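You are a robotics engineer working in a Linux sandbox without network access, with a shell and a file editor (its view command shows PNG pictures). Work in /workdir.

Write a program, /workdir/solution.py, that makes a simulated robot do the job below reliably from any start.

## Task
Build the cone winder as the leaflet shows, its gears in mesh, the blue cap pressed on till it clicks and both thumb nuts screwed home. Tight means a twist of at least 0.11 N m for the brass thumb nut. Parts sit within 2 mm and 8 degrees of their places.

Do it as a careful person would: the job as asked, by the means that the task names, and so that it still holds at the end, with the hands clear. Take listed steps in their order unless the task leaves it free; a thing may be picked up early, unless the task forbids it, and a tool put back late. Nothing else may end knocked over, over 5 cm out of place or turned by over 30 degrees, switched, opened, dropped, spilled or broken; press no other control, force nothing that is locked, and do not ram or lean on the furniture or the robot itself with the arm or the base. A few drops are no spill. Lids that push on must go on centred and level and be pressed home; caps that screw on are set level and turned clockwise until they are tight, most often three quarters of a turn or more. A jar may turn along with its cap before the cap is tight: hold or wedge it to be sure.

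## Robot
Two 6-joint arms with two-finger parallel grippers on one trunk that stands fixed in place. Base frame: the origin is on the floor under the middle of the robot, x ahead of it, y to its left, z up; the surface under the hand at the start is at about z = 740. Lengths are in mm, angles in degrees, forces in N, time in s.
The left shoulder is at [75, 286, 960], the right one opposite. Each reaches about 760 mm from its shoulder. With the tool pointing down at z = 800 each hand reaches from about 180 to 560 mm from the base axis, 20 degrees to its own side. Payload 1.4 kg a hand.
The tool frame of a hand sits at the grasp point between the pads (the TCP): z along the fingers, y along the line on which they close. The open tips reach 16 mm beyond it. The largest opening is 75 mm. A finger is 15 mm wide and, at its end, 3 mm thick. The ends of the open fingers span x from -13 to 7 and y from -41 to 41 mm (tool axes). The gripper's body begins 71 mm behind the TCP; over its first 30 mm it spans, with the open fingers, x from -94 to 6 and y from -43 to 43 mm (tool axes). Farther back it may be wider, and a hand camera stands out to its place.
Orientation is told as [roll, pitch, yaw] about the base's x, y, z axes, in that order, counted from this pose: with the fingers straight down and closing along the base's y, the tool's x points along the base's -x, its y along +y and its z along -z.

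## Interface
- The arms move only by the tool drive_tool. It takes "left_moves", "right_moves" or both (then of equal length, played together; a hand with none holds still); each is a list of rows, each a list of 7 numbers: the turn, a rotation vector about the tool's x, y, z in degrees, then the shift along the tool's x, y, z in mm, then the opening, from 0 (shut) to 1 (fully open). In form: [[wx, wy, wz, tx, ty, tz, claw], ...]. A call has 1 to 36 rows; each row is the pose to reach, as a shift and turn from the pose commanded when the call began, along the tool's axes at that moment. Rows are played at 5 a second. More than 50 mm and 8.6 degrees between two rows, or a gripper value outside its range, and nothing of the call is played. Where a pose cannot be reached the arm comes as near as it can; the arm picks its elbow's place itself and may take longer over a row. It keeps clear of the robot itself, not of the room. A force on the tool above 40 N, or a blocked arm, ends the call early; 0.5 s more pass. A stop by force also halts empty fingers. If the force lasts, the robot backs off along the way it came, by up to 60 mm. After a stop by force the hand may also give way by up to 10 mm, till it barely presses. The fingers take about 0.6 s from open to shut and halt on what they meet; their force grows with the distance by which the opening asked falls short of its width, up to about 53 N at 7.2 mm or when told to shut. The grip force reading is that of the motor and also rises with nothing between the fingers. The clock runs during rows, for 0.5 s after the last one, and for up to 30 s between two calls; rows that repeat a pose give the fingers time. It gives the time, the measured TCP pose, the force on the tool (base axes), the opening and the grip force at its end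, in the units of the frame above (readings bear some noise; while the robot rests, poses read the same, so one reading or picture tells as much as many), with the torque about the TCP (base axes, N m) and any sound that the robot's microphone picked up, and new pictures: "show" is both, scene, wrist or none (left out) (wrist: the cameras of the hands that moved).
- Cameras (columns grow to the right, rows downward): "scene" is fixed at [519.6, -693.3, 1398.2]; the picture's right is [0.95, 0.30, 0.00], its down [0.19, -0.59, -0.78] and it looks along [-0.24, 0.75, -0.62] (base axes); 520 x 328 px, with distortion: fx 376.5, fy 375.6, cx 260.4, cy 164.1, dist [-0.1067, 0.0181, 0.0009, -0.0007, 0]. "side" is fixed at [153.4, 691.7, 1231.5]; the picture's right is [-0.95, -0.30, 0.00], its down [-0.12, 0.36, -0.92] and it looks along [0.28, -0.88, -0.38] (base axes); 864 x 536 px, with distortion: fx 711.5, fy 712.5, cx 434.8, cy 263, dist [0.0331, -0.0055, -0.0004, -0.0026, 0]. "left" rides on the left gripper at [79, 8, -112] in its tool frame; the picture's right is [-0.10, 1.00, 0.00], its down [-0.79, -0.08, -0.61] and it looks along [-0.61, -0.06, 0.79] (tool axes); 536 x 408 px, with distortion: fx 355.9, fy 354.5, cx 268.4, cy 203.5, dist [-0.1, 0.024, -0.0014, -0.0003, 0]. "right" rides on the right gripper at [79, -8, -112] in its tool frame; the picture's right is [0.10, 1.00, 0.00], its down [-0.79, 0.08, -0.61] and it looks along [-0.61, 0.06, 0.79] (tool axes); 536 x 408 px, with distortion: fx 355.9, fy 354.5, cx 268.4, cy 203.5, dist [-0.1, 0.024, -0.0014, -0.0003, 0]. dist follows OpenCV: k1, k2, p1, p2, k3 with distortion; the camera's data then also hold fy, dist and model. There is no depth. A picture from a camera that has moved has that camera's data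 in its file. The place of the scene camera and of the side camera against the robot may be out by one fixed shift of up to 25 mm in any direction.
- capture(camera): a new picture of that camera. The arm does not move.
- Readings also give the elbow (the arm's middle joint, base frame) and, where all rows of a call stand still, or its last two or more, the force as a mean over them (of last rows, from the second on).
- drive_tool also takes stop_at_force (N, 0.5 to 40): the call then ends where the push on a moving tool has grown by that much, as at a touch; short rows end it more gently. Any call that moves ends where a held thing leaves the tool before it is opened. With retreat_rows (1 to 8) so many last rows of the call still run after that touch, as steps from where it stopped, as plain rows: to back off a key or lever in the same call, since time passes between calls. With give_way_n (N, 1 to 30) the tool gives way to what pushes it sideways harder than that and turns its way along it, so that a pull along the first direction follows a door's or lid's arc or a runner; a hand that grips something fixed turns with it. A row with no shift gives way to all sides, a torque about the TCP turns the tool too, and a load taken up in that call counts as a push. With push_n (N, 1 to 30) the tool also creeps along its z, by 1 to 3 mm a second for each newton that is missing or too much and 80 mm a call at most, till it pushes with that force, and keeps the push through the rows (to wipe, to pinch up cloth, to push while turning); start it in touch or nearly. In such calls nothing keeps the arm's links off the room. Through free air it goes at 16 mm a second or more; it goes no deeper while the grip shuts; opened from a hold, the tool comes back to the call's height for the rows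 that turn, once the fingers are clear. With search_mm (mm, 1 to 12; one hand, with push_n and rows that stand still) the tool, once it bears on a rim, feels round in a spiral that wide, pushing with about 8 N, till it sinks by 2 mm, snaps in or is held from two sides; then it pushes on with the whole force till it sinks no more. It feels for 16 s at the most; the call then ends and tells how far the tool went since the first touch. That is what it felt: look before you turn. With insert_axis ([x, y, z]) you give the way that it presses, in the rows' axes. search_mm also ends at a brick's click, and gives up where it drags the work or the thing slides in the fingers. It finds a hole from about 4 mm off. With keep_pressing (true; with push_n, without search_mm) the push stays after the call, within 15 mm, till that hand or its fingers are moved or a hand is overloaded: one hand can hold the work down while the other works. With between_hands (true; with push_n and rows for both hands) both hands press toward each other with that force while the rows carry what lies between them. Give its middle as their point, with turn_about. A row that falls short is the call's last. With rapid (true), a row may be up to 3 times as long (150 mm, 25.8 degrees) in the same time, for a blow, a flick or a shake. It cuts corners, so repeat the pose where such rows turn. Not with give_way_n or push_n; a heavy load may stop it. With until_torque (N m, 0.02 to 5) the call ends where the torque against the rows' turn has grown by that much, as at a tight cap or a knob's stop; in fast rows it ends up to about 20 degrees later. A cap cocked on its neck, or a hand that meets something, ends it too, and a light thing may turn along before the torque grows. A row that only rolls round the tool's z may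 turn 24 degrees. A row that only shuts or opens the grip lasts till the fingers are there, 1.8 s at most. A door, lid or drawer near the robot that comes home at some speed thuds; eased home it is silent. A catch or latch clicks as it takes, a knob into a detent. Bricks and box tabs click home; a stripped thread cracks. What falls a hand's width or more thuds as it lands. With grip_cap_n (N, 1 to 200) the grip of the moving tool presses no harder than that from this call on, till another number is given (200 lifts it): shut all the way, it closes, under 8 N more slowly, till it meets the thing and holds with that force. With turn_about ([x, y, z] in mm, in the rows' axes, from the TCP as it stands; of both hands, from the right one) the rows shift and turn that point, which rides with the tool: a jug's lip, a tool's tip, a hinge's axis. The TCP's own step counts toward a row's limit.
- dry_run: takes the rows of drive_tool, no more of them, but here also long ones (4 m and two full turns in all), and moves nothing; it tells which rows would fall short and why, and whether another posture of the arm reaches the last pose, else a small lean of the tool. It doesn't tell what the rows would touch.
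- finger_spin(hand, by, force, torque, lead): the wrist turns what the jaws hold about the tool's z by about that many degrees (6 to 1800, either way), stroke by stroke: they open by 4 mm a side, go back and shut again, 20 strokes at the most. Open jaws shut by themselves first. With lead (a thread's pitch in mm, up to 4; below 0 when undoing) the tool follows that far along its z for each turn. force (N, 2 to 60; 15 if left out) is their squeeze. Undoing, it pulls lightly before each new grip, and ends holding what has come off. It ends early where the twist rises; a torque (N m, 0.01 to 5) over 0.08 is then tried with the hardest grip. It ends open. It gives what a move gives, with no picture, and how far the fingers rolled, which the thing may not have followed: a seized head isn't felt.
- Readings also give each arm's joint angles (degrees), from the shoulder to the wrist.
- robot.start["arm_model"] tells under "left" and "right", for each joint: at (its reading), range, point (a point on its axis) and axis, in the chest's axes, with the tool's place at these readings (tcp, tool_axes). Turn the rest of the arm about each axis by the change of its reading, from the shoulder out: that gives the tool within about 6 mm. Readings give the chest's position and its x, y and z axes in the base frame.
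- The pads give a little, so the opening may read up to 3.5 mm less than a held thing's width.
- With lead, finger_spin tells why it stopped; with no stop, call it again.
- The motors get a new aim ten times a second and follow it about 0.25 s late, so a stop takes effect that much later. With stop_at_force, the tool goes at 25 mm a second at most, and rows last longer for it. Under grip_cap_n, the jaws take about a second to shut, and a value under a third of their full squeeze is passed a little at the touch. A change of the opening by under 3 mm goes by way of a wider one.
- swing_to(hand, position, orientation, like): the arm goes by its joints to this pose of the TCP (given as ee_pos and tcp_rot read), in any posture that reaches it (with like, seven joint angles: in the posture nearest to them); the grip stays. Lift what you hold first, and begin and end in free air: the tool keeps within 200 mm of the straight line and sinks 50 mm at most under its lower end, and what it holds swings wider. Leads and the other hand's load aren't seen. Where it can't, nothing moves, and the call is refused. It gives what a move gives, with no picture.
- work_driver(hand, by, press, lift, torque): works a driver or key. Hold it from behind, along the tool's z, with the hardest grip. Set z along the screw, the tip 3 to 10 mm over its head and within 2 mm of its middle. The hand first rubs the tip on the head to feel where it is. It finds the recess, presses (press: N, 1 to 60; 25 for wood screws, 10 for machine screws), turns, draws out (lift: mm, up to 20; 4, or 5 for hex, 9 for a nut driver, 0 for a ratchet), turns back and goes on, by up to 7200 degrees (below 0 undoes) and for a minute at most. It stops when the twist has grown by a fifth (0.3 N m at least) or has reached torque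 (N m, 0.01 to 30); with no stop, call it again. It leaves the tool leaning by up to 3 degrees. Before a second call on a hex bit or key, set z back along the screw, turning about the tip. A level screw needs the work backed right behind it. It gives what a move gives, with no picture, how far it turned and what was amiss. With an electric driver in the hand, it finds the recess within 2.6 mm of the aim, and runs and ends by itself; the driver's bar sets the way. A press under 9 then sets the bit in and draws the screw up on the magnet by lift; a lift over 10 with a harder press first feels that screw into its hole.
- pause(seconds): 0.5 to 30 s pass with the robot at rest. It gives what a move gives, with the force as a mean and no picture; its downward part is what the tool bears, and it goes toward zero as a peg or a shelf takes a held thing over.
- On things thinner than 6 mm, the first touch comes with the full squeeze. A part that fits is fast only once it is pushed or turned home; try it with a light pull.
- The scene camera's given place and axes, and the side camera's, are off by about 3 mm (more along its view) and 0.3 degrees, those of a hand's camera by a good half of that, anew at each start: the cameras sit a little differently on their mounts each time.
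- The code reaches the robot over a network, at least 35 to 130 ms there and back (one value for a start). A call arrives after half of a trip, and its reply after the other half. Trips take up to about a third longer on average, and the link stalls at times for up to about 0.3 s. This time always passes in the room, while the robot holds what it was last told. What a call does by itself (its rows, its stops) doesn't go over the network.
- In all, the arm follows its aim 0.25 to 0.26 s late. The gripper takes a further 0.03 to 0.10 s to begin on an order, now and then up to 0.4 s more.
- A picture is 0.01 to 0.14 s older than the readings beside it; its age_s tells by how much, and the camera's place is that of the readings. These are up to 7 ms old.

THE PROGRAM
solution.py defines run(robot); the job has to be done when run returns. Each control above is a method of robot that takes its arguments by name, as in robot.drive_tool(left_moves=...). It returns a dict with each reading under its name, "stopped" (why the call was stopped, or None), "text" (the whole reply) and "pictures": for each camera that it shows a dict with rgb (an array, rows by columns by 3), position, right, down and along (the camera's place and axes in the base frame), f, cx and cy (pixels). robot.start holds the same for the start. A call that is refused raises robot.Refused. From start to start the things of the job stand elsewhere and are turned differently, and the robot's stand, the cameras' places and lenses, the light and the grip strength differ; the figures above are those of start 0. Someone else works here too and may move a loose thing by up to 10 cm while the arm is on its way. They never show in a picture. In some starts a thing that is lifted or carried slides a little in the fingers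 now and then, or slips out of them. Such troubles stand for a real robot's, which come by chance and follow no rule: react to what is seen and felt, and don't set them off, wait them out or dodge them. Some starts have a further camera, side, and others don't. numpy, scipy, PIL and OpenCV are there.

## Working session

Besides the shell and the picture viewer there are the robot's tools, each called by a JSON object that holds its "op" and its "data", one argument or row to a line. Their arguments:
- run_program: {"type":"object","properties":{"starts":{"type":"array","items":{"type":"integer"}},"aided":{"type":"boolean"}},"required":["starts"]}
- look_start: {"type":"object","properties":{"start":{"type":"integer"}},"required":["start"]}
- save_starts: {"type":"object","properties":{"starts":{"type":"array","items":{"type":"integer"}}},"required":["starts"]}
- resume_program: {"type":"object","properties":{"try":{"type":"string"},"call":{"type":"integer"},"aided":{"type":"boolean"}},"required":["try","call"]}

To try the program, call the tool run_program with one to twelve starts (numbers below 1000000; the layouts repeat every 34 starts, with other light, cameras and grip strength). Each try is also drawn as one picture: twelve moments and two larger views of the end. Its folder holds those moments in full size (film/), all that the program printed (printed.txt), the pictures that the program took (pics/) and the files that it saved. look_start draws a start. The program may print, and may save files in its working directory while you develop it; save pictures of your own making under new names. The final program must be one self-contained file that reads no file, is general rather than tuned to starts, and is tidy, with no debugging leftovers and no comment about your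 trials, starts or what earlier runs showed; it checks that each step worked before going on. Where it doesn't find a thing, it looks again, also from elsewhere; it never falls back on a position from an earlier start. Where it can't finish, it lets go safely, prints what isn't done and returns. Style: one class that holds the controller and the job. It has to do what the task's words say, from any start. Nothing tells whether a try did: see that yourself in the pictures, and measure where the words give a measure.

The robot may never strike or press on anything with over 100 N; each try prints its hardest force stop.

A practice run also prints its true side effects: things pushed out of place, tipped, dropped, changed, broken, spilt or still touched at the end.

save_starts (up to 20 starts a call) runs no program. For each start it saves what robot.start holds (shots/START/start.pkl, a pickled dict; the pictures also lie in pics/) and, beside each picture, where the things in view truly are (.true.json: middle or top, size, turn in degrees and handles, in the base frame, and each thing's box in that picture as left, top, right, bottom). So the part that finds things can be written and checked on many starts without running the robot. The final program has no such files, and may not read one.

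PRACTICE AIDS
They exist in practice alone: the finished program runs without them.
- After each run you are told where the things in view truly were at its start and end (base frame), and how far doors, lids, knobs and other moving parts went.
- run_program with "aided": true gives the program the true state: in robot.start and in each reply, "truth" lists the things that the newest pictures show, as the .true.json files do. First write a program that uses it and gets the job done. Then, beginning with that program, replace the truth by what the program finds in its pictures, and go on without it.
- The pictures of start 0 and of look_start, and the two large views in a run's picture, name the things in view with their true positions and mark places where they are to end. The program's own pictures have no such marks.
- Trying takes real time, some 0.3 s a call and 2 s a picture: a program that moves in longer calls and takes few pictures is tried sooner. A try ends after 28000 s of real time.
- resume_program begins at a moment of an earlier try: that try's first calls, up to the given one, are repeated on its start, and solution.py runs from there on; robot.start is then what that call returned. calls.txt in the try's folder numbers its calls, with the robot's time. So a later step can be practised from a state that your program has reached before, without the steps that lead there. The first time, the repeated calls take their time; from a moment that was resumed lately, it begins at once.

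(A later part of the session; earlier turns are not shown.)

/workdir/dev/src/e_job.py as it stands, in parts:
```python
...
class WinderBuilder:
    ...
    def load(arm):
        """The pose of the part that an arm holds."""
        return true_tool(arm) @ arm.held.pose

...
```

```bash
cd /workdir/dev; sed -n 740,1090p src/e_job.py
```

```text
                self.see_held(self.look(arm), thorough=attempt % 4 == 3)
        raise Trouble(f"the {arm.held.part.kind.name} didn't find its place")

    def let_go(self, arm, pose, spare=9):
        """Open the fingers round a part that is to rest at a pose, and rise clear of it."""
        held, part = arm.held, arm.held.part
        arm.held, arm.sag, part.pose, part.last_place = None, held.sag, pose, pose[:2, 3]
        self.grasp(arm, min(held.grip.width + spare, WIDEST))
        self.glide(arm, raised(true_tool(arm), rise_over(part.kind, held.grip, pose) + 12))

    def set_down(self, arm):
        """Put the held part on a free spot of the table nearby, as upright as the hand can tilt it."""
        held, part, now = arm.held, arm.held.part, self.load(arm)
        kind, options = part.kind, []
        spots = np.r_[[[*now[:2, 3], TABLE]], table_grid(self.base[:2, 3] - (75, 15), (135, 225), 30)]
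        bearings = np.degrees(np.arctan2(*(spots[:, :2] - arm.points[0, :2]).T[::-1]))
        headings = np.r_[np.full(len(spots), heading_of(true_tool(arm))), bearings, bearings - 60, bearings + 60]
        needed = tilt_of(inverse(held.pose))
        for tilt in {np.clip(needed, TILT_RANGE[0] + margin, TILT_RANGE[1] - margin) for margin in (-9, -5, 0, 4, 8, 14, 25)}:
            axes = (hand_pose((0, 0, 0), 0, tilt) @ held.pose)[:3, :3]
            resting, left = frame((0, 0, -lowest_point(kind.model, axes)), axes), abs(needed - tilt)
            goals = np.array([upright(spot, heading) @ resting for spot, heading in zip([*spots] * 4, headings)])
            tools = goals @ inverse(held.pose)
            cost = (np.linalg.norm(goals[:, :2, 3] - now[:2, 3], axis=1) / 40 + np.abs(headings - headings[0]) / 60
                    + toppling(kind, left) + strain(arm, tools) + strain(arm, frame((0, 0, 40)) @ tools) / 2
                    + crowding(self.clearance(frame((0, 0, 10)) @ tools, arm.gap + 20, held, floor=5) - 10))
            if left > kind.fall.tips_at:
                again = np.array([hand_pose(tool[:3, 3], heading, TILT_RANGE[int(needed < 0)])
                                  for tool, heading in zip(frame((0, 0, 15)) @ tools, headings)])
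                cost += np.minimum(strain(arm, again) + crowding(self.clearance(again, WIDEST, floor=0) - 10), 30)
            options.append((cost.min(), goals[np.argmin(cost)]))
        cost, goal = min(options, key=lambda option: option[0])
        self.note("set down", goal[:3, 3], needed, lean_of(goal), heading_of(self.tool_at(arm, goal)), cost)
        if np.abs(offset(raised(goal, now[2, 3] - goal[2, 3]), now)).max() > 3 or now[2, 3] > goal[2, 3] + 30:
            self.travel(arm, self.tool_at(arm, raised(goal, 25)))
            self.see_held(self.look(arm))
            axes = (self.load(arm) if lean_of(goal) > UPRIGHT else goal)[:3, :3]
            goal = frame((*goal[:2, 3], TABLE - lowest_point(kind.model, axes)), axes)
        self.lower(arm, goal, goal[2, 3] - TABLE - 5)
        self.let_go(arm, goal, 20)
        if lean_of(goal) > UPRIGHT / 2:
            self.examine(part)

    def seat(self, shaft, height, yaw=0.0, period=0, drop=0.0, sinks=0.0, gear=None):
        """A place on a shaft, or on the square of a gear there.

        period is the turn after which a part fits again, drop how far above its place it may be let go,
        and sinks how far it is screwed down from there.
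        """
        pose = self.base @ upright((*shaft.at, height), yaw)
        return Record(pose=pose, yaw=yaw_of(pose), period=period, top=shaft.top, drop=drop, sinks=sinks, gear=gear)

    def part(self, kind):
        return next(part for part in self.parts if part.kind is kind)

    def free_hands(self):
        """After a mishap, set down what is held and rise clear of the work."""
        for arm in self.arms:
            if arm.held:
                self.set_down(arm)
            elif not arm.parked:
                self.grasp(arm, min(max(arm.opening, arm.gap + 9, 25), WIDEST))
                self.glide(arm, self.reachable_over(arm, true_tool(arm), true_tool(arm)[2, 3] + 40))
                if "robot's body" in self.reply["text"]:
                    self.glide(arm, frame((60, 0, 15)) @ true_tool(arm))

    def persist(self, action, tries):
        """Do something, and begin again with free hands after a mishap."""
        used = 0
        while True:
            try:
                if used:
                    self.free_hands()
                return action()
            except Trouble as trouble:
                self.note("TROUBLE", trouble)
                used += trouble.tries
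                if used >= tries:
                    raise

    def mount(self, part, seat, setter):
        """Take a part to its seat, set it there, and look that it sits."""
        def attempt():
            if part.pose is None:
                self.find(part, seat)
            if not part.seated:
                if seat.gear and part.pose[2, 3] < seat.pose[2, 3]:
                    self.see_square(seat)
                plan = self.pick(part, seat)
                if not plan.mounts:
                    raise Trouble(f"the {part.kind.name} has to be stood up first")
                self.let_go(plan.arm, setter(plan.arm, self.bring(plan, seat), seat))
                self.travel(plan.arm, self.vantage(plan.arm, true_tool(plan.arm), seat.pose[:3, 3], plan.arm.gap))
                self.see_seated(self.look(plan.arm), part, seat)
            if not part.seated and part.pose is not None:
                self.see_seated(self.overlook(seat.pose[:3, 3], 150, 25), part, seat)
            if not part.seated:
                raise Trouble(f"the {part.kind.name} doesn't sit on its seat")

        self.persist(attempt, 12)

    # ------------------------------------------------------------ ways to set a part; each returns where it is to rest

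    def slide_on(self, arm, goal, seat):
        """Lower a part along its shaft as far as the palm allows, in a grip so light that it can right itself."""
        self.find_hole(arm, goal, seat.top)
        heights = goal[2, 3] - TABLE + np.arange(0, seat.drop + 1, 2.0)
        body = hand_points(0)[1]
        room = [distance_over(BASE.model, carry(inverse(self.base) @ self.tool_at(arm, goal, height), body)).min()
                for height in heights]
        if self.push(arm, goal, seat.top - 16) > seat.top - 10:
            raise Trouble(f"the {arm.held.part.kind.name} didn't go onto its shaft")
        self.grasp(arm, 0, 10)
        self.lower(arm, goal, next(iter(heights[np.array(room) > 6]), heights[-1]), 8)
        return goal

    def mesh(self, arm, goal, seat):
        """Lower a gear with its teeth between those of the gear that is there."""
        kind = arm.held.part.kind
        other = self.part(SMALL_GEAR if kind is BRASS_GEAR else BRASS_GEAR)
        count, other_count = kind.model.solids[0].count, other.kind.model.solids[0].count
        toward = np.degrees(np.arctan2(*(other.pose - goal)[1::-1, 3]))
        meshing = toward - (180 - (toward + 180 - yaw_of(other.pose)) * other_count) / count
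        twist = wrap(meshing - yaw_of(goal), 360 / count)
        self.find_hole(arm, goal @ upright(yaw=twist), seat.top)
        self.grasp(arm, 0, 20)
        for share in (0, 1 / 3, -1 / 3, 1 / 6, -1 / 6, 1 / 2, 0, 1 / 4, -1 / 4):
            aimed = goal @ upright(yaw=twist + share * 360 / count)
            self.lower(arm, aimed, GEAR_SEAT + 13)
            if self.push(arm, aimed, GEAR_SEAT + 2, 3) < GEAR_SEAT + 5:
                goal = goal if kind is LARGE_GEAR else aimed
                self.lower(arm, goal, GEAR_SEAT - 1)
                return goal
        raise Trouble(f"the {kind.name} didn't mesh")

    def set_on_square(self, arm, goal, seat):
        """Lower a part with a square hole onto a gear's square."""
        crank = arm.held.part.kind is CRANK
        top = GEAR_SEAT + (LARGE_GEAR if crank else SMALL_GEAR).height
        self.settle(arm, self.tool_at(arm, goal, seat.top + 5), 2.0)
        self.lower(arm, goal, top + 6)
        self.see_held(self.look(arm))
        goal = self.find_hole(arm, goal, top, 1.5, twists=(0, 5, -5))
        self.work_down(arm, goal, SQUARE_SEAT)
        if crank:
            goal = upright(goal[:3, 3], seat.yaw)
            self.lower(arm, goal, SQUARE_SEAT)
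        return goal

    def press_on(self, arm, goal, seat):
        """Push the cap down its shaft, harder and harder till it clicks."""
        self.find_hole(arm, goal, seat.top, depth=5)
        for depth in (12, 20, 28, 36, 46):
            reached = self.lower(arm, goal, CAP_SEAT - depth)
            if "snap" in self.reply["text"]:
                self.lower(arm, goal, reached - 2, 20)
                return goal
        raise Trouble("the blue cap didn't click")

    def set_on_tip(self, arm, goal, seat):
        """Set a nut on the plain tip of a shaft."""
        self.find_hole(arm, goal, seat.top, depth=4)
        self.lower(arm, goal, goal[2, 3] - TABLE)
        return goal

    def set_on_tab(self, arm, goal, seat):
        goal = self.find_hole(arm, goal, seat.top, 1.5, twists=(0, 5, -5))
        self.work_down(arm, goal, PLATE + 1)
        self.lower(arm, goal, PLATE)
        return goal

    # ------------------------------------------------------------ screwing a nut home

    def turning_room(self, part, seat, deeper):
        """How a hand turns farthest round a nut: its arm and tilt, its first and last heading, and one to watch from."""
        options = []
        for arm in self.arms:
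            costs = np.maximum(self.awkwardness(arm, part, seat.pose, 20, NUT_SPARE),
                               self.awkwardness(arm, part, raised(seat.pose, -seat.sinks - deeper), 0, NUT_SPARE))
            for tilt, cost in zip(TILTS, costs):
                options += [(min(HEADINGS[last] - HEADINGS[first], 138) / 10 - cost[first:last + 1].max() - tilt / 20,
                             arm, tilt, HEADINGS[last], HEADINGS[first])
                            for first in range(len(HEADINGS)) for last in range(first + 6, min(first + 24, len(HEADINGS)))]
        _, arm, tilt, first, last = max(options, key=lambda option: option[0])
        way = Record(arm=arm, part=part, tilt=tilt, first=first, last=last, deeper=deeper)
        headings = np.arange(first, last - 1, -6)
        eyes = np.array([self.round_nut(way, heading) @ arm.mount for heading in headings])[:, :3, 3]
        rim = carry(part.pose, np.c_[0.7 * NUT.grip.width * circle(8), np.full(8, NUT.height)])
        way.watch = headings[np.argmin(sum(hidden(eyes, point, self.blockers(part)) for point in rim))]
        self.note("turning", arm.side, tilt, first, last, way.watch)
        return way

    @staticmethod
    def round_nut(way, heading, lift=0.0):
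        """The pose of the hand round a nut."""
        return grip_pose(NUT.grip, raised(way.part.pose, lift - way.deeper), heading, way.tilt)

    def swing(self, way, heading, lift=0.0, **options):
        """Turn the hand round a nut to a heading. Returns whether the nut's twist ended that early."""
        start = heading_of(true_tool(way.arm))
        headings = np.linspace(start, heading, int(abs(heading - start) / 7.7) + 2)[1:]
        self.trace(way.arm, [self.round_nut(way, between_them, lift) for between_them in headings], **options)
        return bool(self.reply["stopped"])

    def swing_back(self, way, heading):
        """Turn the open hand round a nut to a heading, and bring its middle onto the nut's."""
        if abs(heading - heading_of(true_tool(way.arm))) > 4:
            self.swing(way, heading)
        self.settle(way.arm, self.round_nut(way, heading), 1.6)

    def stroke(self, way, seat, height, nearly_home):
        """Grip a nut, turn it as far as the hand can and let go. Returns whether it stood firm.

        High on its shaft the nut may still be loose: it is pressed down, and set back on the tip if it climbs off.
        """
        arm, part, loose = way.arm, way.part, height > seat.sinks - 2
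        self.swing_back(way, way.first)
        self.grasp(arm, 0, 30 if nearly_home else 18)
        if arm.gap < NUT.grip.width / 2:
            part.pose, part.seated = None, False
            raise Trouble("a thumb nut isn't between the fingers")
        gripped = inverse(true_tool(arm)) @ part.pose
        firm = self.swing(way, way.last, -8 if loose else -0.5, touching=True, **({"until_torque": 0.22} if nearly_home else {}))
        now = true_tool(arm) @ gripped
        self.note("  stroke", offset(part.pose, now)[:3], self.reply[arm.side + "_force"], arm.gap)
        if loose and now[2, 3] > part.pose[2, 3] + 2:
            self.hold(arm, part, NUT.grip, gripped)
            part.seated = False
            self.set_on_tip(arm, upright(seat.pose[:3, 3], yaw_of(now)), seat)
            arm.held, part.seated = None, True
        self.trace(arm, [self.round_nut(way, heading_of(true_tool(arm)))], opening=NUT.grip.width + NUT_SPARE,
                   touching=True, grip_cap_n=200)
        return firm

    def screw_home(self, part, seat, way):
        """Turn a nut stroke by stroke, and watch it sink, till it has stood firm at its home height more than once."""
        arm, home, lead = way.arm, seat.pose[2, 3] - seat.sinks, PITCH * (way.first - way.last) / 360
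        firm, heights = 0, []
        self.travel(arm, self.round_nut(way, way.watch, 28), NUT.grip.width + NUT_SPARE)
        while True:
            self.swing_back(way, way.watch)
            found = fit(self.look(arm), NUT.model, part.pose, spread_of(0.5, 0.5, 1.5, 0.3, 0.3, 1), (4, 3, 2),
                        self.blockers(part))
            part.pose = raised(part.pose, 0.6 * (found.pose - part.pose)[2, 3] * (found.support > 0.45))
            height = part.pose[2, 3] - home
            heights.append(height)
            self.note("  nut", found.support, offset(raised(part.pose, -height), found.pose)[:3], height, self.true_of(NUT))
            if height < 3.5 and firm >= (2 if height < 0.4 else 4):
                break
            if len(heights) > 10 and heights[-11] - height < 0.6:
                raise Trouble("a thumb nut doesn't go down its thread")
            firm = firm + 1 if self.stroke(way, seat, height, height < 2.2 or firm > 0) else 0
            part.pose = raised(part.pose, 0 if firm else -np.clip(height, 0, lead))
        self.glide(arm, raised(true_tool(arm), 28))

    # ------------------------------------------------------------ the steps of the leaflet

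    def note(self, *things):
        pass

    def begin(self):
        for arm in self.arms:
            self.calibrate_camera(arm, self.robot.start["pictures"][arm.side])
        self.survey(self.parts)

    def mount_nut(self, shaft, deeper):
        """Set a nut on a shaft and screw it home. deeper is how far the fingers may reach down beyond their usual grip."""
        seat = self.seat(shaft, shaft.top - NUT_ON_TIP, sinks=NUT_TRAVEL)
        part = min((part for part in self.parts if part.kind is NUT and not part.seated),
                   key=lambda part: np.inf if part.pose is None else self.plan(part, seat).cost)

        def attempt():
            self.mount(part, seat, self.set_on_tip)
            self.screw_home(part, seat, self.turning_room(part, seat, deeper))

        self.persist(attempt, 4)

    def trim_crank(self):
        """Turn the crank back to where the leaflet shows it, if the work on the nuts has carried it round."""
        part, seat = self.part(CRANK), self.seat(LEFT_SHAFT, SQUARE_SEAT, CRANK_YAW, CRANK.period)
        priors = [seat.pose @ upright(yaw=yaw) @ frame(axes=turn([0, -2, 0])) for yaw in range(-60, 61, 3)]
        beyond = 0.0
        for _ in range(4):
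            view = self.overlook(carry(part.pose, [-25, 0, 15]), 170)
            found = best_fit(view, CRANK.model, priors, spread_of(0.5, 0.5, 1, 1, 1, 3), blockers=self.blockers(part))
            self.note("crank at", found.support, offset(seat.pose, found.pose), self.true_of(CRANK))
            if found.support < 0.3:
                raise Trouble("the crank isn't made out on its shaft")
            part.pose, part.tried = upright(seat.pose[:3, 3], yaw_of(found.pose)), []
            missing = wrap(seat.yaw - yaw_of(part.pose))
            if abs(missing) < 3.5:
                return
            beyond = beyond * (beyond * missing > 0) + np.clip(0.7 * missing, -4, 4)
            plan = self.plan_mounting(part, seat)
            if plan.cost > 100:
                break
            start, end = (grip_pose(CRANK.grip, raised(pose, 12), plan.first, plan.tilt)
                          for pose in (part.pose, seat.pose @ upright(yaw=beyond)))
            self.travel(plan.arm, raised(start, 40), CRANK.grip.width + 14)
            self.settle(plan.arm, start)
            self.grasp(plan.arm, 0, 12)
            self.settle(plan.arm, end, 0.8)
            self.grasp(plan.arm, CRANK.grip.width + 14)
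            self.glide(plan.arm, raised(end, 40))
        raise Trouble("the crank isn't turned as the leaflet shows it")

    def steps(self):
        def simply(kind, setter, *seat, **details):
            return lambda: self.mount(self.part(kind), self.seat(*seat, **details), setter)

        return {"small gear": simply(SMALL_GEAR, self.slide_on, SPINDLE, GEAR_SEAT, drop=36),
                "brass gear": simply(BRASS_GEAR, self.mesh, MIDDLE_SHAFT, GEAR_SEAT, period=20),
                "large gear": simply(LARGE_GEAR, self.mesh, LEFT_SHAFT, GEAR_SEAT, period=90),
                "crank": simply(CRANK, self.set_on_square, LEFT_SHAFT, SQUARE_SEAT, CRANK_YAW, period=360, gear=LARGE_GEAR),
                "blue cap": simply(CAP, self.press_on, MIDDLE_SHAFT, CAP_SEAT),
                "cone plate": simply(CONE_PLATE, self.set_on_square, SPINDLE, SQUARE_SEAT, period=90, gear=SMALL_GEAR),
                "cone": simply(CONE, self.slide_on, SPINDLE, CONE_SEAT),
                "nut over the crank": lambda: self.mount_nut(LEFT_SHAFT, 0.0),
                "nut over the cone": lambda: self.mount_nut(SPINDLE, 3.5),
                "yarn guide": simply(GUIDE, self.set_on_tab, TAB, PLATE, yaw=90, period=180),
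                "crank's turn": lambda: self.persist(self.trim_crank, 2)}

    def build(self):
        """Take the steps in their order, and leave the hands clear of the work."""
        steps = self.steps()
        try:
            self.begin()
            for name in list(steps):
                steps[name]()
                del steps[name]
        except (Trouble, self.robot.Refused) as trouble:
            print(f"Stopped, as {trouble}. Not done: {', '.join(steps)}.")
        try:
            self.persist(self.withdraw, 3)
        except (Trouble, self.robot.Refused) as trouble:
            print(f"The hands aren't back at rest, as {trouble}.")

    def withdraw(self):
        for arm in self.arms:
            if not arm.parked:
                if arm.held:
                    self.set_down(arm)
                self.park(arm)


def run(robot):
    WinderBuilder(robot).build()
```

```bash
cd /workdir/dev; ls ../ ; ls ../runs 2>/dev/null | tail -3; cat brief.py; cat hook.py; cat x16.py; cat x18.py
```

```text
dev
pics
runs
shots
solution.py
start0
view
035_start94
035_start97
035_start98
import sys,glob,re
n=sys.argv[1] if len(sys.argv)>1 else sorted(glob.glob('/workdir/runs/[0-9]*'))[-1].split('/')[-1][:3]
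for d in sorted(glob.glob('/workdir/runs/%s_*'%n)):
    try: L=open(d+'/log.txt').read().split('\n')
    except OSError: continue
    out=[]; extra=[]
    for l in L:
        m=re.match(r'\[(\d+) (\d+)/(\d+)\] (.*)',l)
        if not m:
            pass
            continue
        t=m.group(4); T=m.group(2),m.group(3)
        if t.startswith('STEP'): out.append(t[5:].replace('nut over the ','n.').replace(' gear','').replace('cone plate','plate').replace('blue ','').replace('yarn ','')+':')
        elif t.startswith('plan'): out[-1]+=re.search(r' (left|right) ',t).group(1)[0]+t.split()[-4][:-3]+' '
        elif t.startswith('  hole'): out[-1]+='x'
        elif t.startswith('  rubbed'): out[-1]+='o'
        elif t.startswith('seated'): out[-1]+=' (%s %s)'%(re.search(r' 0(\.\d\d)',t).group(1),re.search(r'\[(.*?)\]',t).group(1).split()[2])
        elif t.startswith(('TROUBLE','FAILED','set down')) or 'ROBOT' in t and 'snap' not in t and 'torque' not in t: extra.append('    '+l[:130])
    print(d.split('/')[-1],'/'.join(T),' '.join(out)); print('\n'.join(extra[:8])) if extra else 0
import pickle, time, os, traceback, base64, zlib
np.set_printoptions(precision=1, suppress=True, linewidth=200)


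RESUME = None


class Proxy:
    def __init__(s, robot, owner):
        s.r, s.o, s.start, s.Refused, s.n, s.log = robot, owner, robot.start, robot.Refused, 0, []
        s.drop = None

    def __getattr__(s, name):
        def call(**kw):
            s.o.flush()
            key = [k for k in kw if k.endswith('_moves')]
            if name == 'drive_tool' and s.drop is not None and len(kw[key[0]]) > 4:
                rows = [list(r) for r in kw[key[0]]]; k = int(s.drop * len(rows)); s.drop = None
                rows = rows[:k + 3]; gap = s.o.reply[key[0][:-5] + 'finger_gap']
                for r in rows[k:]: r[6] = min(1, (gap + 10) / 75)
                s.r.drive_tool(**{key[0]: rows}); s.n += 1; s.log.append(('injected', {}, {}))
                r = s.r.drive_tool(**{key[0]: [[0] * 7] * 3}); r['stopped'] = 'left the tool'
                s.o.note('  INJECTED at row', k, r[key[0][:-5] + 'ee_pos'])
            else:
                r = getattr(s.r, name)(**kw)
            s.n += 1
            s.log.append((name, kw, r))
            if 'truth' in r: s.o.truth = r['truth']
            if 'time' in r:
                s.o.t = r['time']
                extra = [l for l in r['text'].split('\n') if not l.startswith(('time', 'left_', 'right_', 'chest', 'left joints', 'right joints', 'truth'))]
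                extra = [l[:110] for l in extra if not l.startswith('stops so far')]
                if extra or r.get('stopped'): s.o.note('  ROBOT', extra)
            return r
        return call


class Dev(WinderBuilder):
    def __init__(s, robot):
        s.pending, s.count, s.t, s.truth, s.t0 = None, 0, 0, [], time.time()
        s.file = open('log.txt', 'w'); s.views = []
        if RESUME:
            s.robot = Proxy(robot, s); s.restore('/workdir/runs/%s/ck_%s.pkl' % RESUME); s.reply = robot.start
        else:
            super().__init__(Proxy(robot, s))

    def note(s, *things):
        text = ' '.join('%.2f' % t if isinstance(t, (float, np.floating)) else str(t) for t in things)
        s.file.write('[%d %.0f/%.0f] %s\n' % (s.robot.n, s.t, time.time() - s.t0, text)); s.file.flush()

    def look(s, arm, *a, **k):
        v = super().look(arm, *a, **k)
        s.count += 1; s.pending = v; v.call = len(s.robot.log) - 1; f = getattr(v, 'base_fit', None)
        s.note('  look', s.count, arm.side[0], v.tool[:3, 3], 'h%.1f t%.1f' % (heading_of(v.tool), tilt_of(v.tool)),
               *(('base', v.on_base, f.support, int(f.count), offset(s.base, f.pose), 'sd', np.sqrt(np.diag(f.spread))[:3]) if f else ()))
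        return v

    def flush(s):
        v, s.pending = s.pending, None
        if v is None: return
        s.views.append(dict(n=s.count, call=v.call, lens=v.lens, eye=v.eye, tool=v.tool, gap=v.gap, side=v.arm.side, on_base=v.on_base, base=s.base, truth=s.truth, blockers=v.blockers,
            parts=[(p.kind.name, p.pose) for p in s.parts], held=(v.arm.held.part.kind.name, v.tool @ v.arm.held.pose) if v.arm.held else None))
        im = cv2.resize(v.smooth, None, fx=2, fy=2, interpolation=cv2.INTER_CUBIC)
        im = np.clip(255 * (np.maximum(im, 0) / 255.) ** .7, 0, 255).astype(np.uint8)
        things = [(m, p, (0, 255, 255)) for m, p in s.standing()]
        if v.arm.held: things.append((v.arm.held.part.kind.model, v.tool @ v.arm.held.pose, (255, 0, 255)))
        for m, p, col in things:
            others = [h for mm, pp, _ in things if pp is not p for h in placed(mm.hulls, pp)]
            for u in sight(v, m, p, others).pixels: cv2.circle(im, tuple(np.int32(np.round(u * 2 + .5))), 1, col, -1)
        im = np.ascontiguousarray(im[::-1, ::-1, ::-1]); cv2.putText(im, str(s.count), (5, 30), 0, 1, (0, 0, 255), 2)
        cv2.imwrite('v%03d.jpg' % s.count, im)

    def true_of(s, kind):
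        key = {'small gear': 'small', 'brass gear': 'brass g', 'large gear': 'large', 'crank': 'crank', 'cone plate': 'cone p', 'blue cap': 'blue', 'cone': 'winding', 'thumb nut': 'brass t', 'yarn guide': 'yarn'}[kind.name]
        return 'T' + ';'.join('%d,%d,%d y%d t%d f%d' % (*t['centre'], t['yaw'], t['tilt'], t['foot_top_z'][0]) for t in s.truth if t['name'].startswith(key))

    def checkpoint(s, name):
        state = {k: v for k, v in s.__dict__.items() if k not in ('robot', 'file', 'pending', 'reply', 't0', 'truth', 'views') and not callable(v)}
        state = {k: v for k, v in state.items() if k not in ('steps', 'begin', 'bring', 'screw_home')}
        kinds = [p.kind for p in s.parts]; state['calls'] = s.robot.n
        for p in s.parts: p.kind = None
        pickle.dump(state, open('ck_%s.pkl' % name, 'wb'))
        for p, k in zip(s.parts, kinds): p.kind = k
        s.note('CHECKPOINT', name)

    def restore(s, path):
        s.__dict__.update(pickle.load(open(path, 'rb')))
        for p, k in zip(s.parts, KINDS): p.kind = k
        s.robot.n = s.calls if 'calls' in s.__dict__ else 0



def run(robot):
    w = Dev(robot)
    try:
        experiment(w)
    except Exception:
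        print(traceback.format_exc()[-500:]); w.note(traceback.format_exc())
    w.flush()
    pickle.dump((robot.start, w.robot.log), open('log.pkl', 'wb'))
    pickle.dump(w.views, open('views.pkl', 'wb'))
def experiment(w):
    steps, begin = w.steps, w.begin
    def wrapped():
        def one(name, step):
            def go():
                w.note('STEP', name); step(); w.checkpoint(name.replace(' ', '_'))
            return go
        return {name: one(name, step) for name, step in steps().items()}
    def begun():
        begin(); w.checkpoint('survey')
    w.steps, w.begin = wrapped, begun
    w.build()
    print('end', w.t)
def experiment(w):
    number = int(os.getcwd().split('start')[-1]); rng = np.random.default_rng(number)
    steps, begin, bring = w.steps, w.begin, w.bring
    left = {id(p): int(rng.random() < {CONE.name: 1, GUIDE.name: 1, CAP.name: .8, SMALL_GEAR.name: .7, CRANK.name: .7}.get(p.kind.name, .4)) for p in w.parts}
    def dropping(plan, seat):
        key = id(plan.arm.held.part)
        if left[key]: left[key] -= 1; w.robot.drop = rng.uniform(.15, .9)
        try: return bring(plan, seat)
        finally: w.robot.drop = None
    def wrapped():
        def one(name, step):
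            def go():
                w.note('STEP', name)
                try: step()
                except Trouble as t:
                    w.note('FAILED', t)
                    if 'gear' in name: raise
                    w.free_hands()
                w.checkpoint(name.replace(' ', '_'))
            return go
        return {name: one(name, step) for name, step in steps().items()}
    def begun():
        begin(); w.checkpoint('survey')
    w.steps, w.begin, w.bring, w.screw_home = wrapped, begun, dropping, lambda *a: None
    w.build()
    print('end', w.t)
```

```bash
cd /workdir/dev; grep -n -A45 "STEP blue cap" ../runs/035_start93/log.txt | cut -c1-210
```

```text
92:[131 204/385] STEP blue cap
93-[131 204/387] plan blue cap right 35.00 0.00 -6.00 4.30
94-[134 215/396]   look 30 r [363.  109.3 794.5] h0.3 t34.5 base True 0.61 61 [ 0.1  0.5  0.1 -0.  -0.   0. ] sd [0.6 0.4 0.2]
95-[134 215/397] located blue cap 0.84 [ 3.6  7.5  0.3  0.   0.  -0. ] T369,115,747 y-84 t0 f740
96-[134 215/397] located thumb nut 0.52 [ 1.6  0.   0.5 -0.   0.  -0. ] T416,84,747 y-100 t0 f740;427,25,747 y-116 t0 f740
97-[134 215/397] located thumb nut 0.63 [ 1.5 -0.   0.2  0.   0.   0. ] T416,84,747 y-100 t0 f740;427,25,747 y-116 t0 f740
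98-[134 215/398] plan blue cap right 35.00 0.00 -6.00 4.30
99-[136 217/402]   look 31 r [366.5 117.1 795.1] h-0.3 t35.0 base True 0.62 57 [ 0.3  0.6 -0.1  0.   0.   0. ] sd [0.6 0.4 0.2]
100-[136 217/402] located blue cap 0.83 [-0.7  0.3  0.4  0.   0.  -0. ] T369,115,747 y-84 t0 f740
101-[136 217/402] located thumb nut 0.53 [-0.1  0.2  0.   0.   0.   0. ] T416,84,747 y-100 t0 f740;427,25,747 y-116 t0 f740
102-[136 217/402] located thumb nut 0.55 [-0.1  0.4  0.1  0.  -0.  -0. ] T416,84,747 y-100 t0 f740;427,25,747 y-116 t0 f740
103-[140 221/406]   look 32 r [363.2 118.9 760.2] h0.1 t35.0 base False 0.49 38 [ 0.2  0.6 -0.4 -0.   0.   0. ] sd [0.6 0.4 0.2]
104-[140 221/406] at grip 0.66 [ 0.9 -0.5  0.9  0.1 -0.  -0.1]
105-[143 224/411]   look 33 r [364.3 118.6 776.8] h-0.0 t34.6 base True 0.58 54 [ 0.2  0.3  0.2 -0.  -0.   0. ] sd [0.6 0.4 0.2]
106-[143 224/411] held 16.70 0.71 21.06 [-0.2  0.2 -0.3  0.  -0.1  0. ] T369,116,763 y-83 t1 f756
107-[145 227/417]   look 34 r [560.4 -33.2 819. ] h-6.3 t35.3 base True 0.62 68 [-1.   0.8 -0.8 -0.   0.3  0.1] sd [0.2 0.1 0.1]
108-[145 227/417] held 16.70 0.74 22.56 [-0.1  0.   0.   0.1  0.3  0. ] T565,-36,807 y-90 t0 f800
109-[150 233/427]   hole 0 0 [0.3 1.9] [1.4 1.2] 1.69
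110-[151 236/431]   ROBOT ['heard: snap']
111-[151 236/431]   rubbed [1.4 0.6] 8.49
112-[152 237/433]   lowered to 23.40 [ 1.8  0.3 11.7  0.  -0.3 -0.1] [0.4, 1.5, 6.8] 16.70
113-[153 238/435]   lowered to 15.40 [ 2.1 -0.2 19.2  0.  -0.5 -0.2] [-0.7, 0.7, 9.4] 16.70
114-[154 240/438]   lowered to 7.40 [ 2.1 -0.3 26.4 -0.1 -0.6 -0.3] [-3.0, -1.0, 11.9] 16.60
115-[155 242/441]   lowered to -0.60 [ 2.3  0.1 34.1 -0.2 -0.7 -0.1] [-5.6, -1.8, 13.6] 16.60
116-[156 245/444]   lowered to -10.60 [ 2.6 -1.1 42.9 -0.8 -1.  -0.1] [-7.6, -2.5, 14.9] 16.60
117-[156 245/444] TROUBLE the blue cap didn't click
118-[156 245/448] set down [474.3 -25.3 740. ] 35.12 0.08 -6.08 3.04
119-[157 251/457]   ROBOT ['heard: pop']
120-[158 251/459]   look 35 r [468.  -26.5 781.6] h-6.2 t34.9 base True 0.53 64 [-0.2  0.4  0.3  0.1 -0.  -0. ] sd [0.3 0.2 0.1]
121-[158 251/459] held 16.60 0.38 11.43 [-0.1  0.1  0.  -0.1 -0.9  0. ] T472,-29,770 y-86 t2 f763
122-[158 251/459]   wider 0.62 22.12 [-5.4  0.4  2.4  0.2  2.3 -0.2]
123-[159 253/462]   lowered to -4.99 [ 2.1  1.9  6.6  0.  -0.5 -0.1] [-1.7, -1.1, 3.8] 16.60
124-[161 256/466] plan blue cap left 35.00 0.00 -12.00 5.11
125-[164 265/475]   look 36 l [470.9 -27.5 797.3] h-0.3 t35.1 base True 0.64 104 [ 0.6 -0.6  1.7 -0.2 -0.2  0. ] sd [0.3 0.1 0.1]
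126-[164 265/475] located blue cap 0.78 [ 5.4  1.9 -0.4 -0.1 -0.   6.1] T481,-25,747 y-85 t0 f740
127-[168 268/479]   look 37 l [475.6 -22.4 759.6] h0.1 t35.0 base True 0.52 60 [ 0.  -1.   0.9  0.  -0.  -0.1] sd [0.3 0.2 0.1]
128-[168 268/479] at grip 0.59 [-1.4 -1.6  0.7  0.2  0.  -0.1]
129-[171 271/483]   look 38 l [475.  -21.1 774.7] h0.2 t34.7 base True 0.51 64 [-0.1 -0.3  0.1 -0.  -0.  -0. ] sd [0.3 0.1 0.1]
130-[171 271/483] held 16.70 0.64 21.89 [-0.2 -0.1  0.1 -0.   2.6  0. ] T480,-23,762 y-85 t1 f755
131-[173 274/488]   look 39 l [559.6 -32.6 818.5] h-11.8 t37.6 base True 0.63 67 [ 0.  -0.1  0.4 -0.1  0.   0. ] sd [0.2 0.1 0.1]
132-[173 274/488] held 16.70 0.82 27.82 [-0.   0.2  0.2 -0.  -0.1 -0.1] T565,-35,807 y-97 t2 f800
133-[176 278/493]   hole 0 0 [-1.1  0.1] [-0.9  0.3] 4.93
134-[177 279/495]   lowered to 23.40 [-0.3  0.4 12.1  0.1  0.1  0. ] [-2.4, 1.3, 4.4] 16.30
135-[178 281/498]   lowered to 15.40 [-0.7 -0.  19.3  0.   0.1 -0. ] [-4.2, 3.2, 8.2] 16.30
136-[179 283/500]   lowered to 7.40 [-0.2  0.1 26.7 -0.   0.1 -0.1] [-7.5, 3.5, 10.1] 16.30
137-[180 285/503]   lowered to -0.60 [-0.3 -0.2 34.1 -0.1  0.1 -0.1] [-7.2, 4.2, 12.4] 16.30
```

```bash
cd /workdir/dev; cat src/a_geometry.py
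```

```text
"""Builds the cone winder with two soft arms, guided by the cameras on the hands.

Lengths are in mm and angles in degrees. Poses are 4 x 4 matrices in the robot's base frame.
"""
from contextlib import suppress
from itertools import product
from types import SimpleNamespace as Record

import cv2
import numpy as np
from scipy.spatial import ConvexHull
from scipy.spatial.transform import Rotation


# ---------------------------------------------------------------- rigid motions

def turn(vector):
    """Rotation matrix of a rotation vector."""
    return cv2.Rodrigues(np.radians(np.asarray(vector, float)))[0]


def turn_of(matrix):
    """Rotation vectors of rotation matrices."""
    axis = (matrix[..., [2, 0, 1], [1, 2, 0]] - matrix[..., [1, 2, 0], [2, 0, 1]]) / 2
    sine = np.linalg.norm(axis, axis=-1, keepdims=True)
    cosine = (np.trace(matrix, axis1=-2, axis2=-1)[..., None] - 1) / 2
    return axis / np.maximum(sine, 1e-12) * np.degrees(np.arctan2(sine, cosine))


def frame(place=(0, 0, 0), axes=None):
    pose = np.eye(4)
    pose[:3, 3] = place
    if axes is not None:
        left, _, right = np.linalg.svd(axes)
        pose[:3, :3] = left @ right
    return pose


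def upright(place=(0, 0, 0), yaw=0.0):
    return frame(place, turn([0, 0, yaw]))


def inverse(pose):
    return np.linalg.inv(pose)


def carry(pose, points):
    """Points taken through a pose, or rows of points through each of an array of poses."""
    place = pose[:3, 3] if pose.ndim == 2 else pose[:, None, :3, 3]
    return np.asarray(points, float) @ np.swapaxes(pose[..., :3, :3], -1, -2) + place


def nudge(pose, step):
    """The pose shifted by step[:3] and turned about its own origin by step[3:], along the outer axes."""
    return frame(pose[:3, 3] + step[:3], turn(step[3:]) @ pose[:3, :3])


def offset(pose, other):
    """The step that nudges pose to other."""
    rotation = other[..., :3, :3] @ np.swapaxes(pose[..., :3, :3], -1, -2)
    return np.concatenate([other[..., :3, 3] - pose[..., :3, 3], turn_of(rotation)], -1)


def raised(pose, height):
    return frame((0, 0, height)) @ pose


def turned(pose, point, yaw):
    """The pose turned about the vertical through a point."""
    return upright(point, yaw) @ frame(-np.asarray(point, float)) @ pose


def yaw_of(pose):
    return np.degrees(np.arctan2(pose[1, 0] - pose[0, 1], pose[0, 0] + pose[1, 1]))


def lean_of(pose):
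    return np.degrees(np.arccos(np.clip(pose[2, 2], -1, 1)))


def wrap(angle, period=360.0):
    return (angle + period / 2) % period - period / 2


def spread_of(*sigmas):
    return np.diag(np.square(np.array(sigmas, float)))


def spread_about(pose, point, spread, yaw=0.0):
    """A pose's covariance, given the covariance of its motion about a point, along axes turned by yaw."""
    about = np.kron(np.eye(2), turn([0, 0, yaw]))
    about[:3, 3:] = np.radians(np.cross(about[3:, 3:].T, pose[:3, 3] - point)).T
    return about @ spread @ about.T


# ---------------------------------------------------------------- shapes

def circle(count):
    angles = np.arange(count) * 2 * np.pi / count
    return np.c_[np.cos(angles), np.sin(angles)]


def hull(points):
    """Half spaces, as rows (normal, offset), whose meet is the convex hull of the points."""
    return np.unique(ConvexHull(points).equations.round(4), axis=0)


def prism(foot, top, low, high):
    return np.r_[np.c_[foot, np.full(len(foot), low)], np.c_[top, np.full(len(top), high)]]


def drum(radius, low, high, top=None, at=(0, 0), rims=(True, True), sign=0, trust=1.0):
    """An upright cylinder or cone. sign tells if it is redder (1) or less red (-1) than what lies around it."""
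    top = radius if top is None else top
    return Record(kind="drum", radius=radius, top=top, low=low, high=high, at=np.array(at, float), rims=rims, sign=sign,
                  trust=trust, corners=prism(at + radius * circle(14), at + top * circle(14), low, high))


def block(half_x, half_y, low, high, at=(0, 0), rounded=False, sign=0, trust=1.0):
    """An upright box. A rounded one shows no edges but its silhouette."""
    outline = np.array(at, float) + np.array([[1, -1], [1, 1], [-1, 1], [-1, -1]]) * [half_x, half_y]
    return Record(kind="block", half=np.array([half_x, half_y]), at=np.array(at, float), outline=outline, low=low,
                  high=high, rounded=rounded, sign=sign, trust=trust, corners=prism(outline, outline, low, high))


def teeth(count, flank, high):
    """A gear rim with a tooth along x. flank lists the radius and half width of a tooth from its root to its tip."""
    side = np.array([(radius, -half) for radius, half in flank] + flank[::-1])
    outline = np.vstack([side @ turn([0, 0, 360 * k / count])[:2, :2].T for k in range(count)])
    root = flank[0][0] * circle(14)
    return Record(kind="teeth", count=count, outline=outline, radius=flank[-1][0], top=flank[-1][0], at=np.zeros(2), low=0.0,
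                  high=high, rounded=False, sign=0, trust=1.0, corners=prism(root, root, 0, high))


def mark(solid):
    """Only the outlines of a solid's ends: a hole's mouths or a flat patch."""
    solid.corners = None
    return solid


def line(points, outward):
    """A free edge through the points."""
    points = np.array(points, float)
    return Record(kind="line", points=points, outward=np.tile(outward, (len(points) - 1, 1)), sign=0, trust=1.0,
                  corners=None)


def shape(*solids):
    bulks = [solid.corners for solid in solids if solid.corners is not None]
    return Record(solids=solids, hulls=[hull(corners) for corners in bulks], corners=np.vstack([np.zeros((0, 3)), *bulks]))


def strokes(starts, ends, outward, spacing, sign):
    """Sample straight edges. Each row holds a point, its tangent, the outward direction and the sign."""
    lengths = np.linalg.norm(ends - starts, axis=1)
    counts = np.maximum(np.round(lengths / spacing), 1).astype(int)
    index = np.repeat(np.arange(len(starts)), counts)
    share = (np.arange(len(index)) - np.repeat(np.cumsum(counts) - counts, counts) + 0.5) / counts[index]
    along = (ends - starts)[index]
    return np.c_[starts[index] + along * share[:, None], along / counts[index, None], outward[index],
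                 np.broadcast_to(sign, len(starts))[index]]


def drum_edges(solid, eye, spacing):
    toward = eye[:2] - solid.at
    distance = max(np.linalg.norm(toward), 1e-6)
    bulk = solid.corners is not None
    taper = (solid.top - solid.radius) / max(solid.high - solid.low, 1e-6)
    limit = (solid.radius + taper * (eye[2] - solid.low)) / distance
    rows = []
    for radius, height, shown, open_to_eye in ((solid.radius, solid.low, solid.rims[0], eye[2] < solid.low),
                                               (solid.top, solid.high, solid.rims[1], eye[2] > solid.high)):
        if shown:
            out = circle(max(10, int(2 * np.pi * radius / spacing)))
            facing = (out @ toward / distance > limit) & bulk
            flat = np.zeros(len(out))
            along = out[:, ::-1] * [-1, 1] * 2 * np.pi * radius / len(out)
            rim = np.c_[solid.at + radius * out, flat + height, along, flat, out, flat,
                        np.where(facing & open_to_eye, 0, solid.sign)]
            rows.append(rim[facing | open_to_eye])
    if bulk and abs(limit) < 1:
        angles = np.arctan2(toward[1], toward[0]) + np.array([-1, 1]) * np.arccos(limit)
        out = np.c_[np.cos(angles), np.sin(angles)]
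        ends = prism(solid.at + solid.radius * out, solid.at + solid.top * out, solid.low, solid.high)
        rows.append(strokes(ends[:2], ends[2:], np.c_[out, [0, 0]], spacing, solid.sign))
    return rows


def outline_edges(solid, eye, spacing):
    here, after = solid.outline, np.roll(solid.outline, -1, axis=0)
    out = np.c_[after[:, 1] - here[:, 1], here[:, 0] - after[:, 0], np.zeros(len(here))]
    out /= np.linalg.norm(out, axis=1)[:, None]
    facing = (((eye[:2] - here) * out[:, :2]).sum(1) > 0) & (solid.corners is not None)
    low, high = np.split(prism(here, here, solid.low, solid.high), 2)
    rows = []
    for level, open_to_eye in ((high, eye[2] > solid.high), (low, eye[2] < solid.low)):
        shown = facing ^ open_to_eye if solid.rounded else facing | open_to_eye
        if open_to_eye or solid.kind == "block":
            sign = np.where(facing & open_to_eye, 0, solid.sign)
            rows.append(strokes(level[shown], np.roll(level, -1, axis=0)[shown], out[shown], spacing, sign[shown]))
    if solid.kind == "teeth":
        facing &= np.minimum(np.hypot(*here.T), np.hypot(*after.T)) > solid.radius - 0.01
    if not solid.rounded:
        before = np.roll(facing, 1)
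        seen = facing | before
        back = np.where(facing[:, None], np.roll(out, 1, axis=0), out)
        rows.append(strokes(low[seen], high[seen], back[seen], spacing, np.where(facing & before, 0, solid.sign)[seen]))
    return rows


def hidden(points, eye, hulls, skin=0.0):
    """Which of the points have one of the hulls, grown by skin, between them and the eye."""
    covered = np.zeros(len(points), bool)
    for planes in hulls:
        near = points @ planes[:, :3].T + planes[:, 3] - skin
        far = planes[:, :3] @ eye + planes[:, 3] - skin
        close = ~((near > 0) & (far > 0)).any(1)
        if close.any():
            near = near[close]
            crossing = near / np.where(np.abs(near - far) < 1e-9, 1e-9, near - far)
            covered[close] |= np.where(near > 0, crossing, 0).max(1) < np.where(far > 0, crossing, 1).min(1)
    return covered


def edges(model, eye, spacing):
    """The edge samples of a shape that an eye (in the shape's own frame) sees, each with its solid's trust."""
    rows = [np.zeros((0, 11))]
    for solid in model.solids:
        if solid.kind == "line":
            found = [strokes(solid.points[:-1], solid.points[1:], solid.outward, spacing, solid.sign)]
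        else:
            found = (drum_edges if solid.kind == "drum" else outline_edges)(solid, eye, spacing)
        rows += [np.c_[some, np.full(len(some), solid.trust)] for some in found]
    rows = np.vstack(rows)
    return rows[~hidden(rows[:, :3], eye, model.hulls, -0.3)]


def placed(hulls, pose):
    """Hulls of a shape, taken to where the shape stands."""
    back = inverse(pose)
    return [planes @ back for planes in hulls]


def distance_to(model, points, under=False):
    """How far points (in a shape's frame) stay from the shape and, if asked for, from all that lies under it."""
    least = np.full(points.shape[:-1], np.inf)
    for solid in model.solids:
        if solid.corners is None:
            continue
        flat = points[..., :2] - solid.at
        if solid.kind == "block":
            beyond = np.abs(flat) - solid.half
            aside = np.linalg.norm(np.maximum(beyond, 0), axis=-1) + np.minimum(beyond.max(-1), 0)
        else:
            radius = np.interp(points[..., 2], (solid.low, solid.high), (solid.radius, solid.top))
            aside = np.hypot(flat[..., 0], flat[..., 1]) - radius
        above = np.maximum(points[..., 2] - solid.high, -np.inf if under else solid.low - points[..., 2])
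        outside = np.hypot(np.maximum(aside, 0), np.maximum(above, 0))
        least = np.minimum(least, outside + np.minimum(np.maximum(aside, above), 0))
    return least


def distance_over(model, points):
    return distance_to(model, points, under=True)


def lowest_point(model, axes):
    """The height of a turned shape's lowest point over its origin."""
    rims = [prism(solid.outline, solid.outline, 0, solid.high) for solid in model.solids if solid.kind == "teeth"]
    return (np.vstack([model.corners, *rims]) @ axes[2]).min()
```

```bash
cd /workdir/dev; export OMP_NUM_THREADS=1 OPENBLAS_NUM_THREADS=1; python - <<'E'
import pickle
st,log=pickle.load(open('../runs/035_start93/log.pkl','rb'))
for n,kw,r in log[150:151]:
    print(r.keys()); print(r['text'][:1500])
E
grep -h "heard" ../runs/03[2-5]*/log.txt | sed 's/.*ROBOT//' | sort | uniq -c
```

```text
dict_keys(['stopped', 'text', 'time', 'left_ee_pos', 'left_tcp_rot', 'left_force', 'left_moment', 'left_finger_gap', 'left_grip_force', 'left_joint angles', 'left_elbow', 'right_ee_pos', 'right_tcp_rot', 'right_force', 'right_moment', 'right_finger_gap', 'right_grip_force', 'right_joint angles', 'right_elbow', "right joints allow a turn about the tool's z of", 'chest position', 'chest axes', 'heard', 'truth', 'pictures'])
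time: 235.6
left_ee_pos: [291.9, 398.6, 972.6]
left_tcp_rot: [-0.7, -1.3, 9.0]
left_force: [1.9, 1.2, 0.4]
left_moment: [0.04, 0.03, 0.05]
left_finger_gap: 26.5
left_grip_force: 0.1
left_joint angles: [-21.5, 3.9, 0.0, 102.0, 73.0, 89.1, -12.5]
left_elbow: [92.3, 312.5, 1218.9]
right_ee_pos: [559.0, -22.9, 802.4]
right_tcp_rot: [3.5, -38.5, -11.3]
right_force: [-3.8, -2.9, 1.8]
right_moment: [0.12, 0.02, 0.03]
right_finger_gap: 16.7
right_grip_force: 58.8
right_joint angles: [33.2, 55.4, 0.0, 68.6, 24.0, 113.1, 36.5]
right_elbow: [262.4, -170.4, 1110.4]
right joints allow a turn about the tool's z of: [80.0, -160.0]
chest position: [-0.2, -0.1, 960.0]
chest axes: [[1.0, 0.0, 0.0001], [0.0, 1.0, 0.0], [-0.0001, 0.0, 1.0]]
heard: snap
      1  ['heard: pop']
     29  ['heard: snap']
      1  ['heard: thud']
```

```bash
cd /workdir/dev; for r in 92 98; do grep -A60 "STEP yarn guide" ../runs/035_start$r/log.txt | cut -c1-190 | grep -v "  look" | head -40; echo; done
```

```text
[661 1018/1281] STEP yarn guide
[661 1018/1282] plan yarn guide right 0.00 -101.51 -82.00 1.89
[664 1030/1291] located yarn guide 0.52 [ 0.7 -5.6  0.4 -0.  -0.1  0.6] T548,-315,787 y-110 t0 f740
[669 1036/1296] at grip 0.48 [-0.2  2.1 -1.2  0.1  0.3 -0.1]
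[672 1038/1299] held 9.60 0.62 53.73 [-0.2 -0.3  0.1 -0.5 -0.1  0.1] T546,-315,799 y-110 t0 f752
[674 1041/1303] held 9.60 0.60 52.16 [ 0.   0.3 -0.2  0.5  0.  -0.2] T519,-115,830 y-91 t0 f783
[677 1045/1307]   hole 0 0 [1.6 1.2] [1.7 1.5] -1.01
[678 1046/1308]   lowered to 37.00 [ 0.2  0.5  2.   0.  -0.2 -0.1] [-3.0, -0.8, -1.2] 9.60
[681 1050/1313]   hole 1 0 [-0.9  2.6] [-0.4  1.7] 10.27
[682 1051/1314]   lowered to 13.70 [-0.2  2.   2.7  0.3 -0.2  0.4] [0.0, 0.8, 0.3] 9.60
[683 1052/1315]   lowered to 7.70 [-0.2  2.   6.5  0.2 -0.1  0.4] [-0.9, 0.8, 4.6] 9.60
[684 1053/1316]   lowered to 13.70 [-0.5  1.9  1.   0.3  0.   0.2] [-0.9, 0.5, 1.0] 9.60
[687 1056/1319] seated yarn guide 0.52 42.57 [ 0.2  1.   6.3 -0.2  0.3 -0.9] T523,-114,801 y-91 t0 f754
[690 1062/1325] seated yarn guide 0.47 41.52 [ 0.2 -0.2  0.4  0.2  0.2 -1.9] T523,-114,801 y-91 t0 f754
[690 1062/1325] CHECKPOINT yarn_guide
[690 1062/1325] STEP crank's turn
[692 1064/1328] crank at 0.65 [ 0.4 -0.6  0.4 -1.7  0.1 -0.6] T565,51,816 y-91 t2 f788
[692 1064/1328] CHECKPOINT crank's_turn

[500 874/1157] STEP yarn guide
[500 874/1158] plan yarn guide right 0.00 86.47 -82.00 1.68
[503 880/1164] located yarn guide 0.46 [-0.8 -0.7  1.8  0.1 -0.1  0.3] T360,-311,787 y-102 t0 f740
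[507 885/1169] at grip 0.59 [ 1.   0.1  0.9  0.2 -0.2  0.1]
[510 888/1173] held 9.90 0.57 46.33 [0.1 0.3 0.  1.  0.  0.5] T361,-311,806 y-102 t0 f759
[512 894/1182] held 9.60 0.49 39.61 [ 0.2  0.1  0.1  0.5 -0.   0.4] T472,-164,830 y89 t2 f782
[515 899/1187]   hole 0 0 [0.5 1.4] [0.9 0.9] 8.49
[516 900/1189]   lowered to 13.70 [ 0.9  1.   1.3  0.  -0.4  0.2] [1.0, 0.8, 0.6] 9.60
[517 901/1190]   lowered to 13.70 [ 0.8  0.6  1.2  0.1 -0.4  0.1] [-0.5, 0.4, 0.6] 9.60
[520 904/1194] seated yarn guide 0.48 39.79 [ -0.4   1.5   5.2   0.7   0.3 179. ] T473,-163,801 y89 t0 f754
[523 910/1200] seated yarn guide 0.34 33.12 [ -0.3  -0.2   0.1  -0.2   0.  178.7] T473,-163,801 y89 t0 f754
[523 910/1200] TROUBLE the yarn guide doesn't sit on its seat
[527 915/1204] seated yarn guide 0.38 36.32 [-0.4 -0.3  0.1  0.2  0.  -0.6] T473,-163,801 y89 t0 f754
[527 915/1204] CHECKPOINT yarn_guide
[527 915/1204] STEP crank's turn
[529 918/1208] crank at 0.58 [ 0.2 -0.5  0.2 -1.9  0.1  0.1] T514,1,816 y-90 t2 f788
[529 918/1208] CHECKPOINT crank's_turn
```

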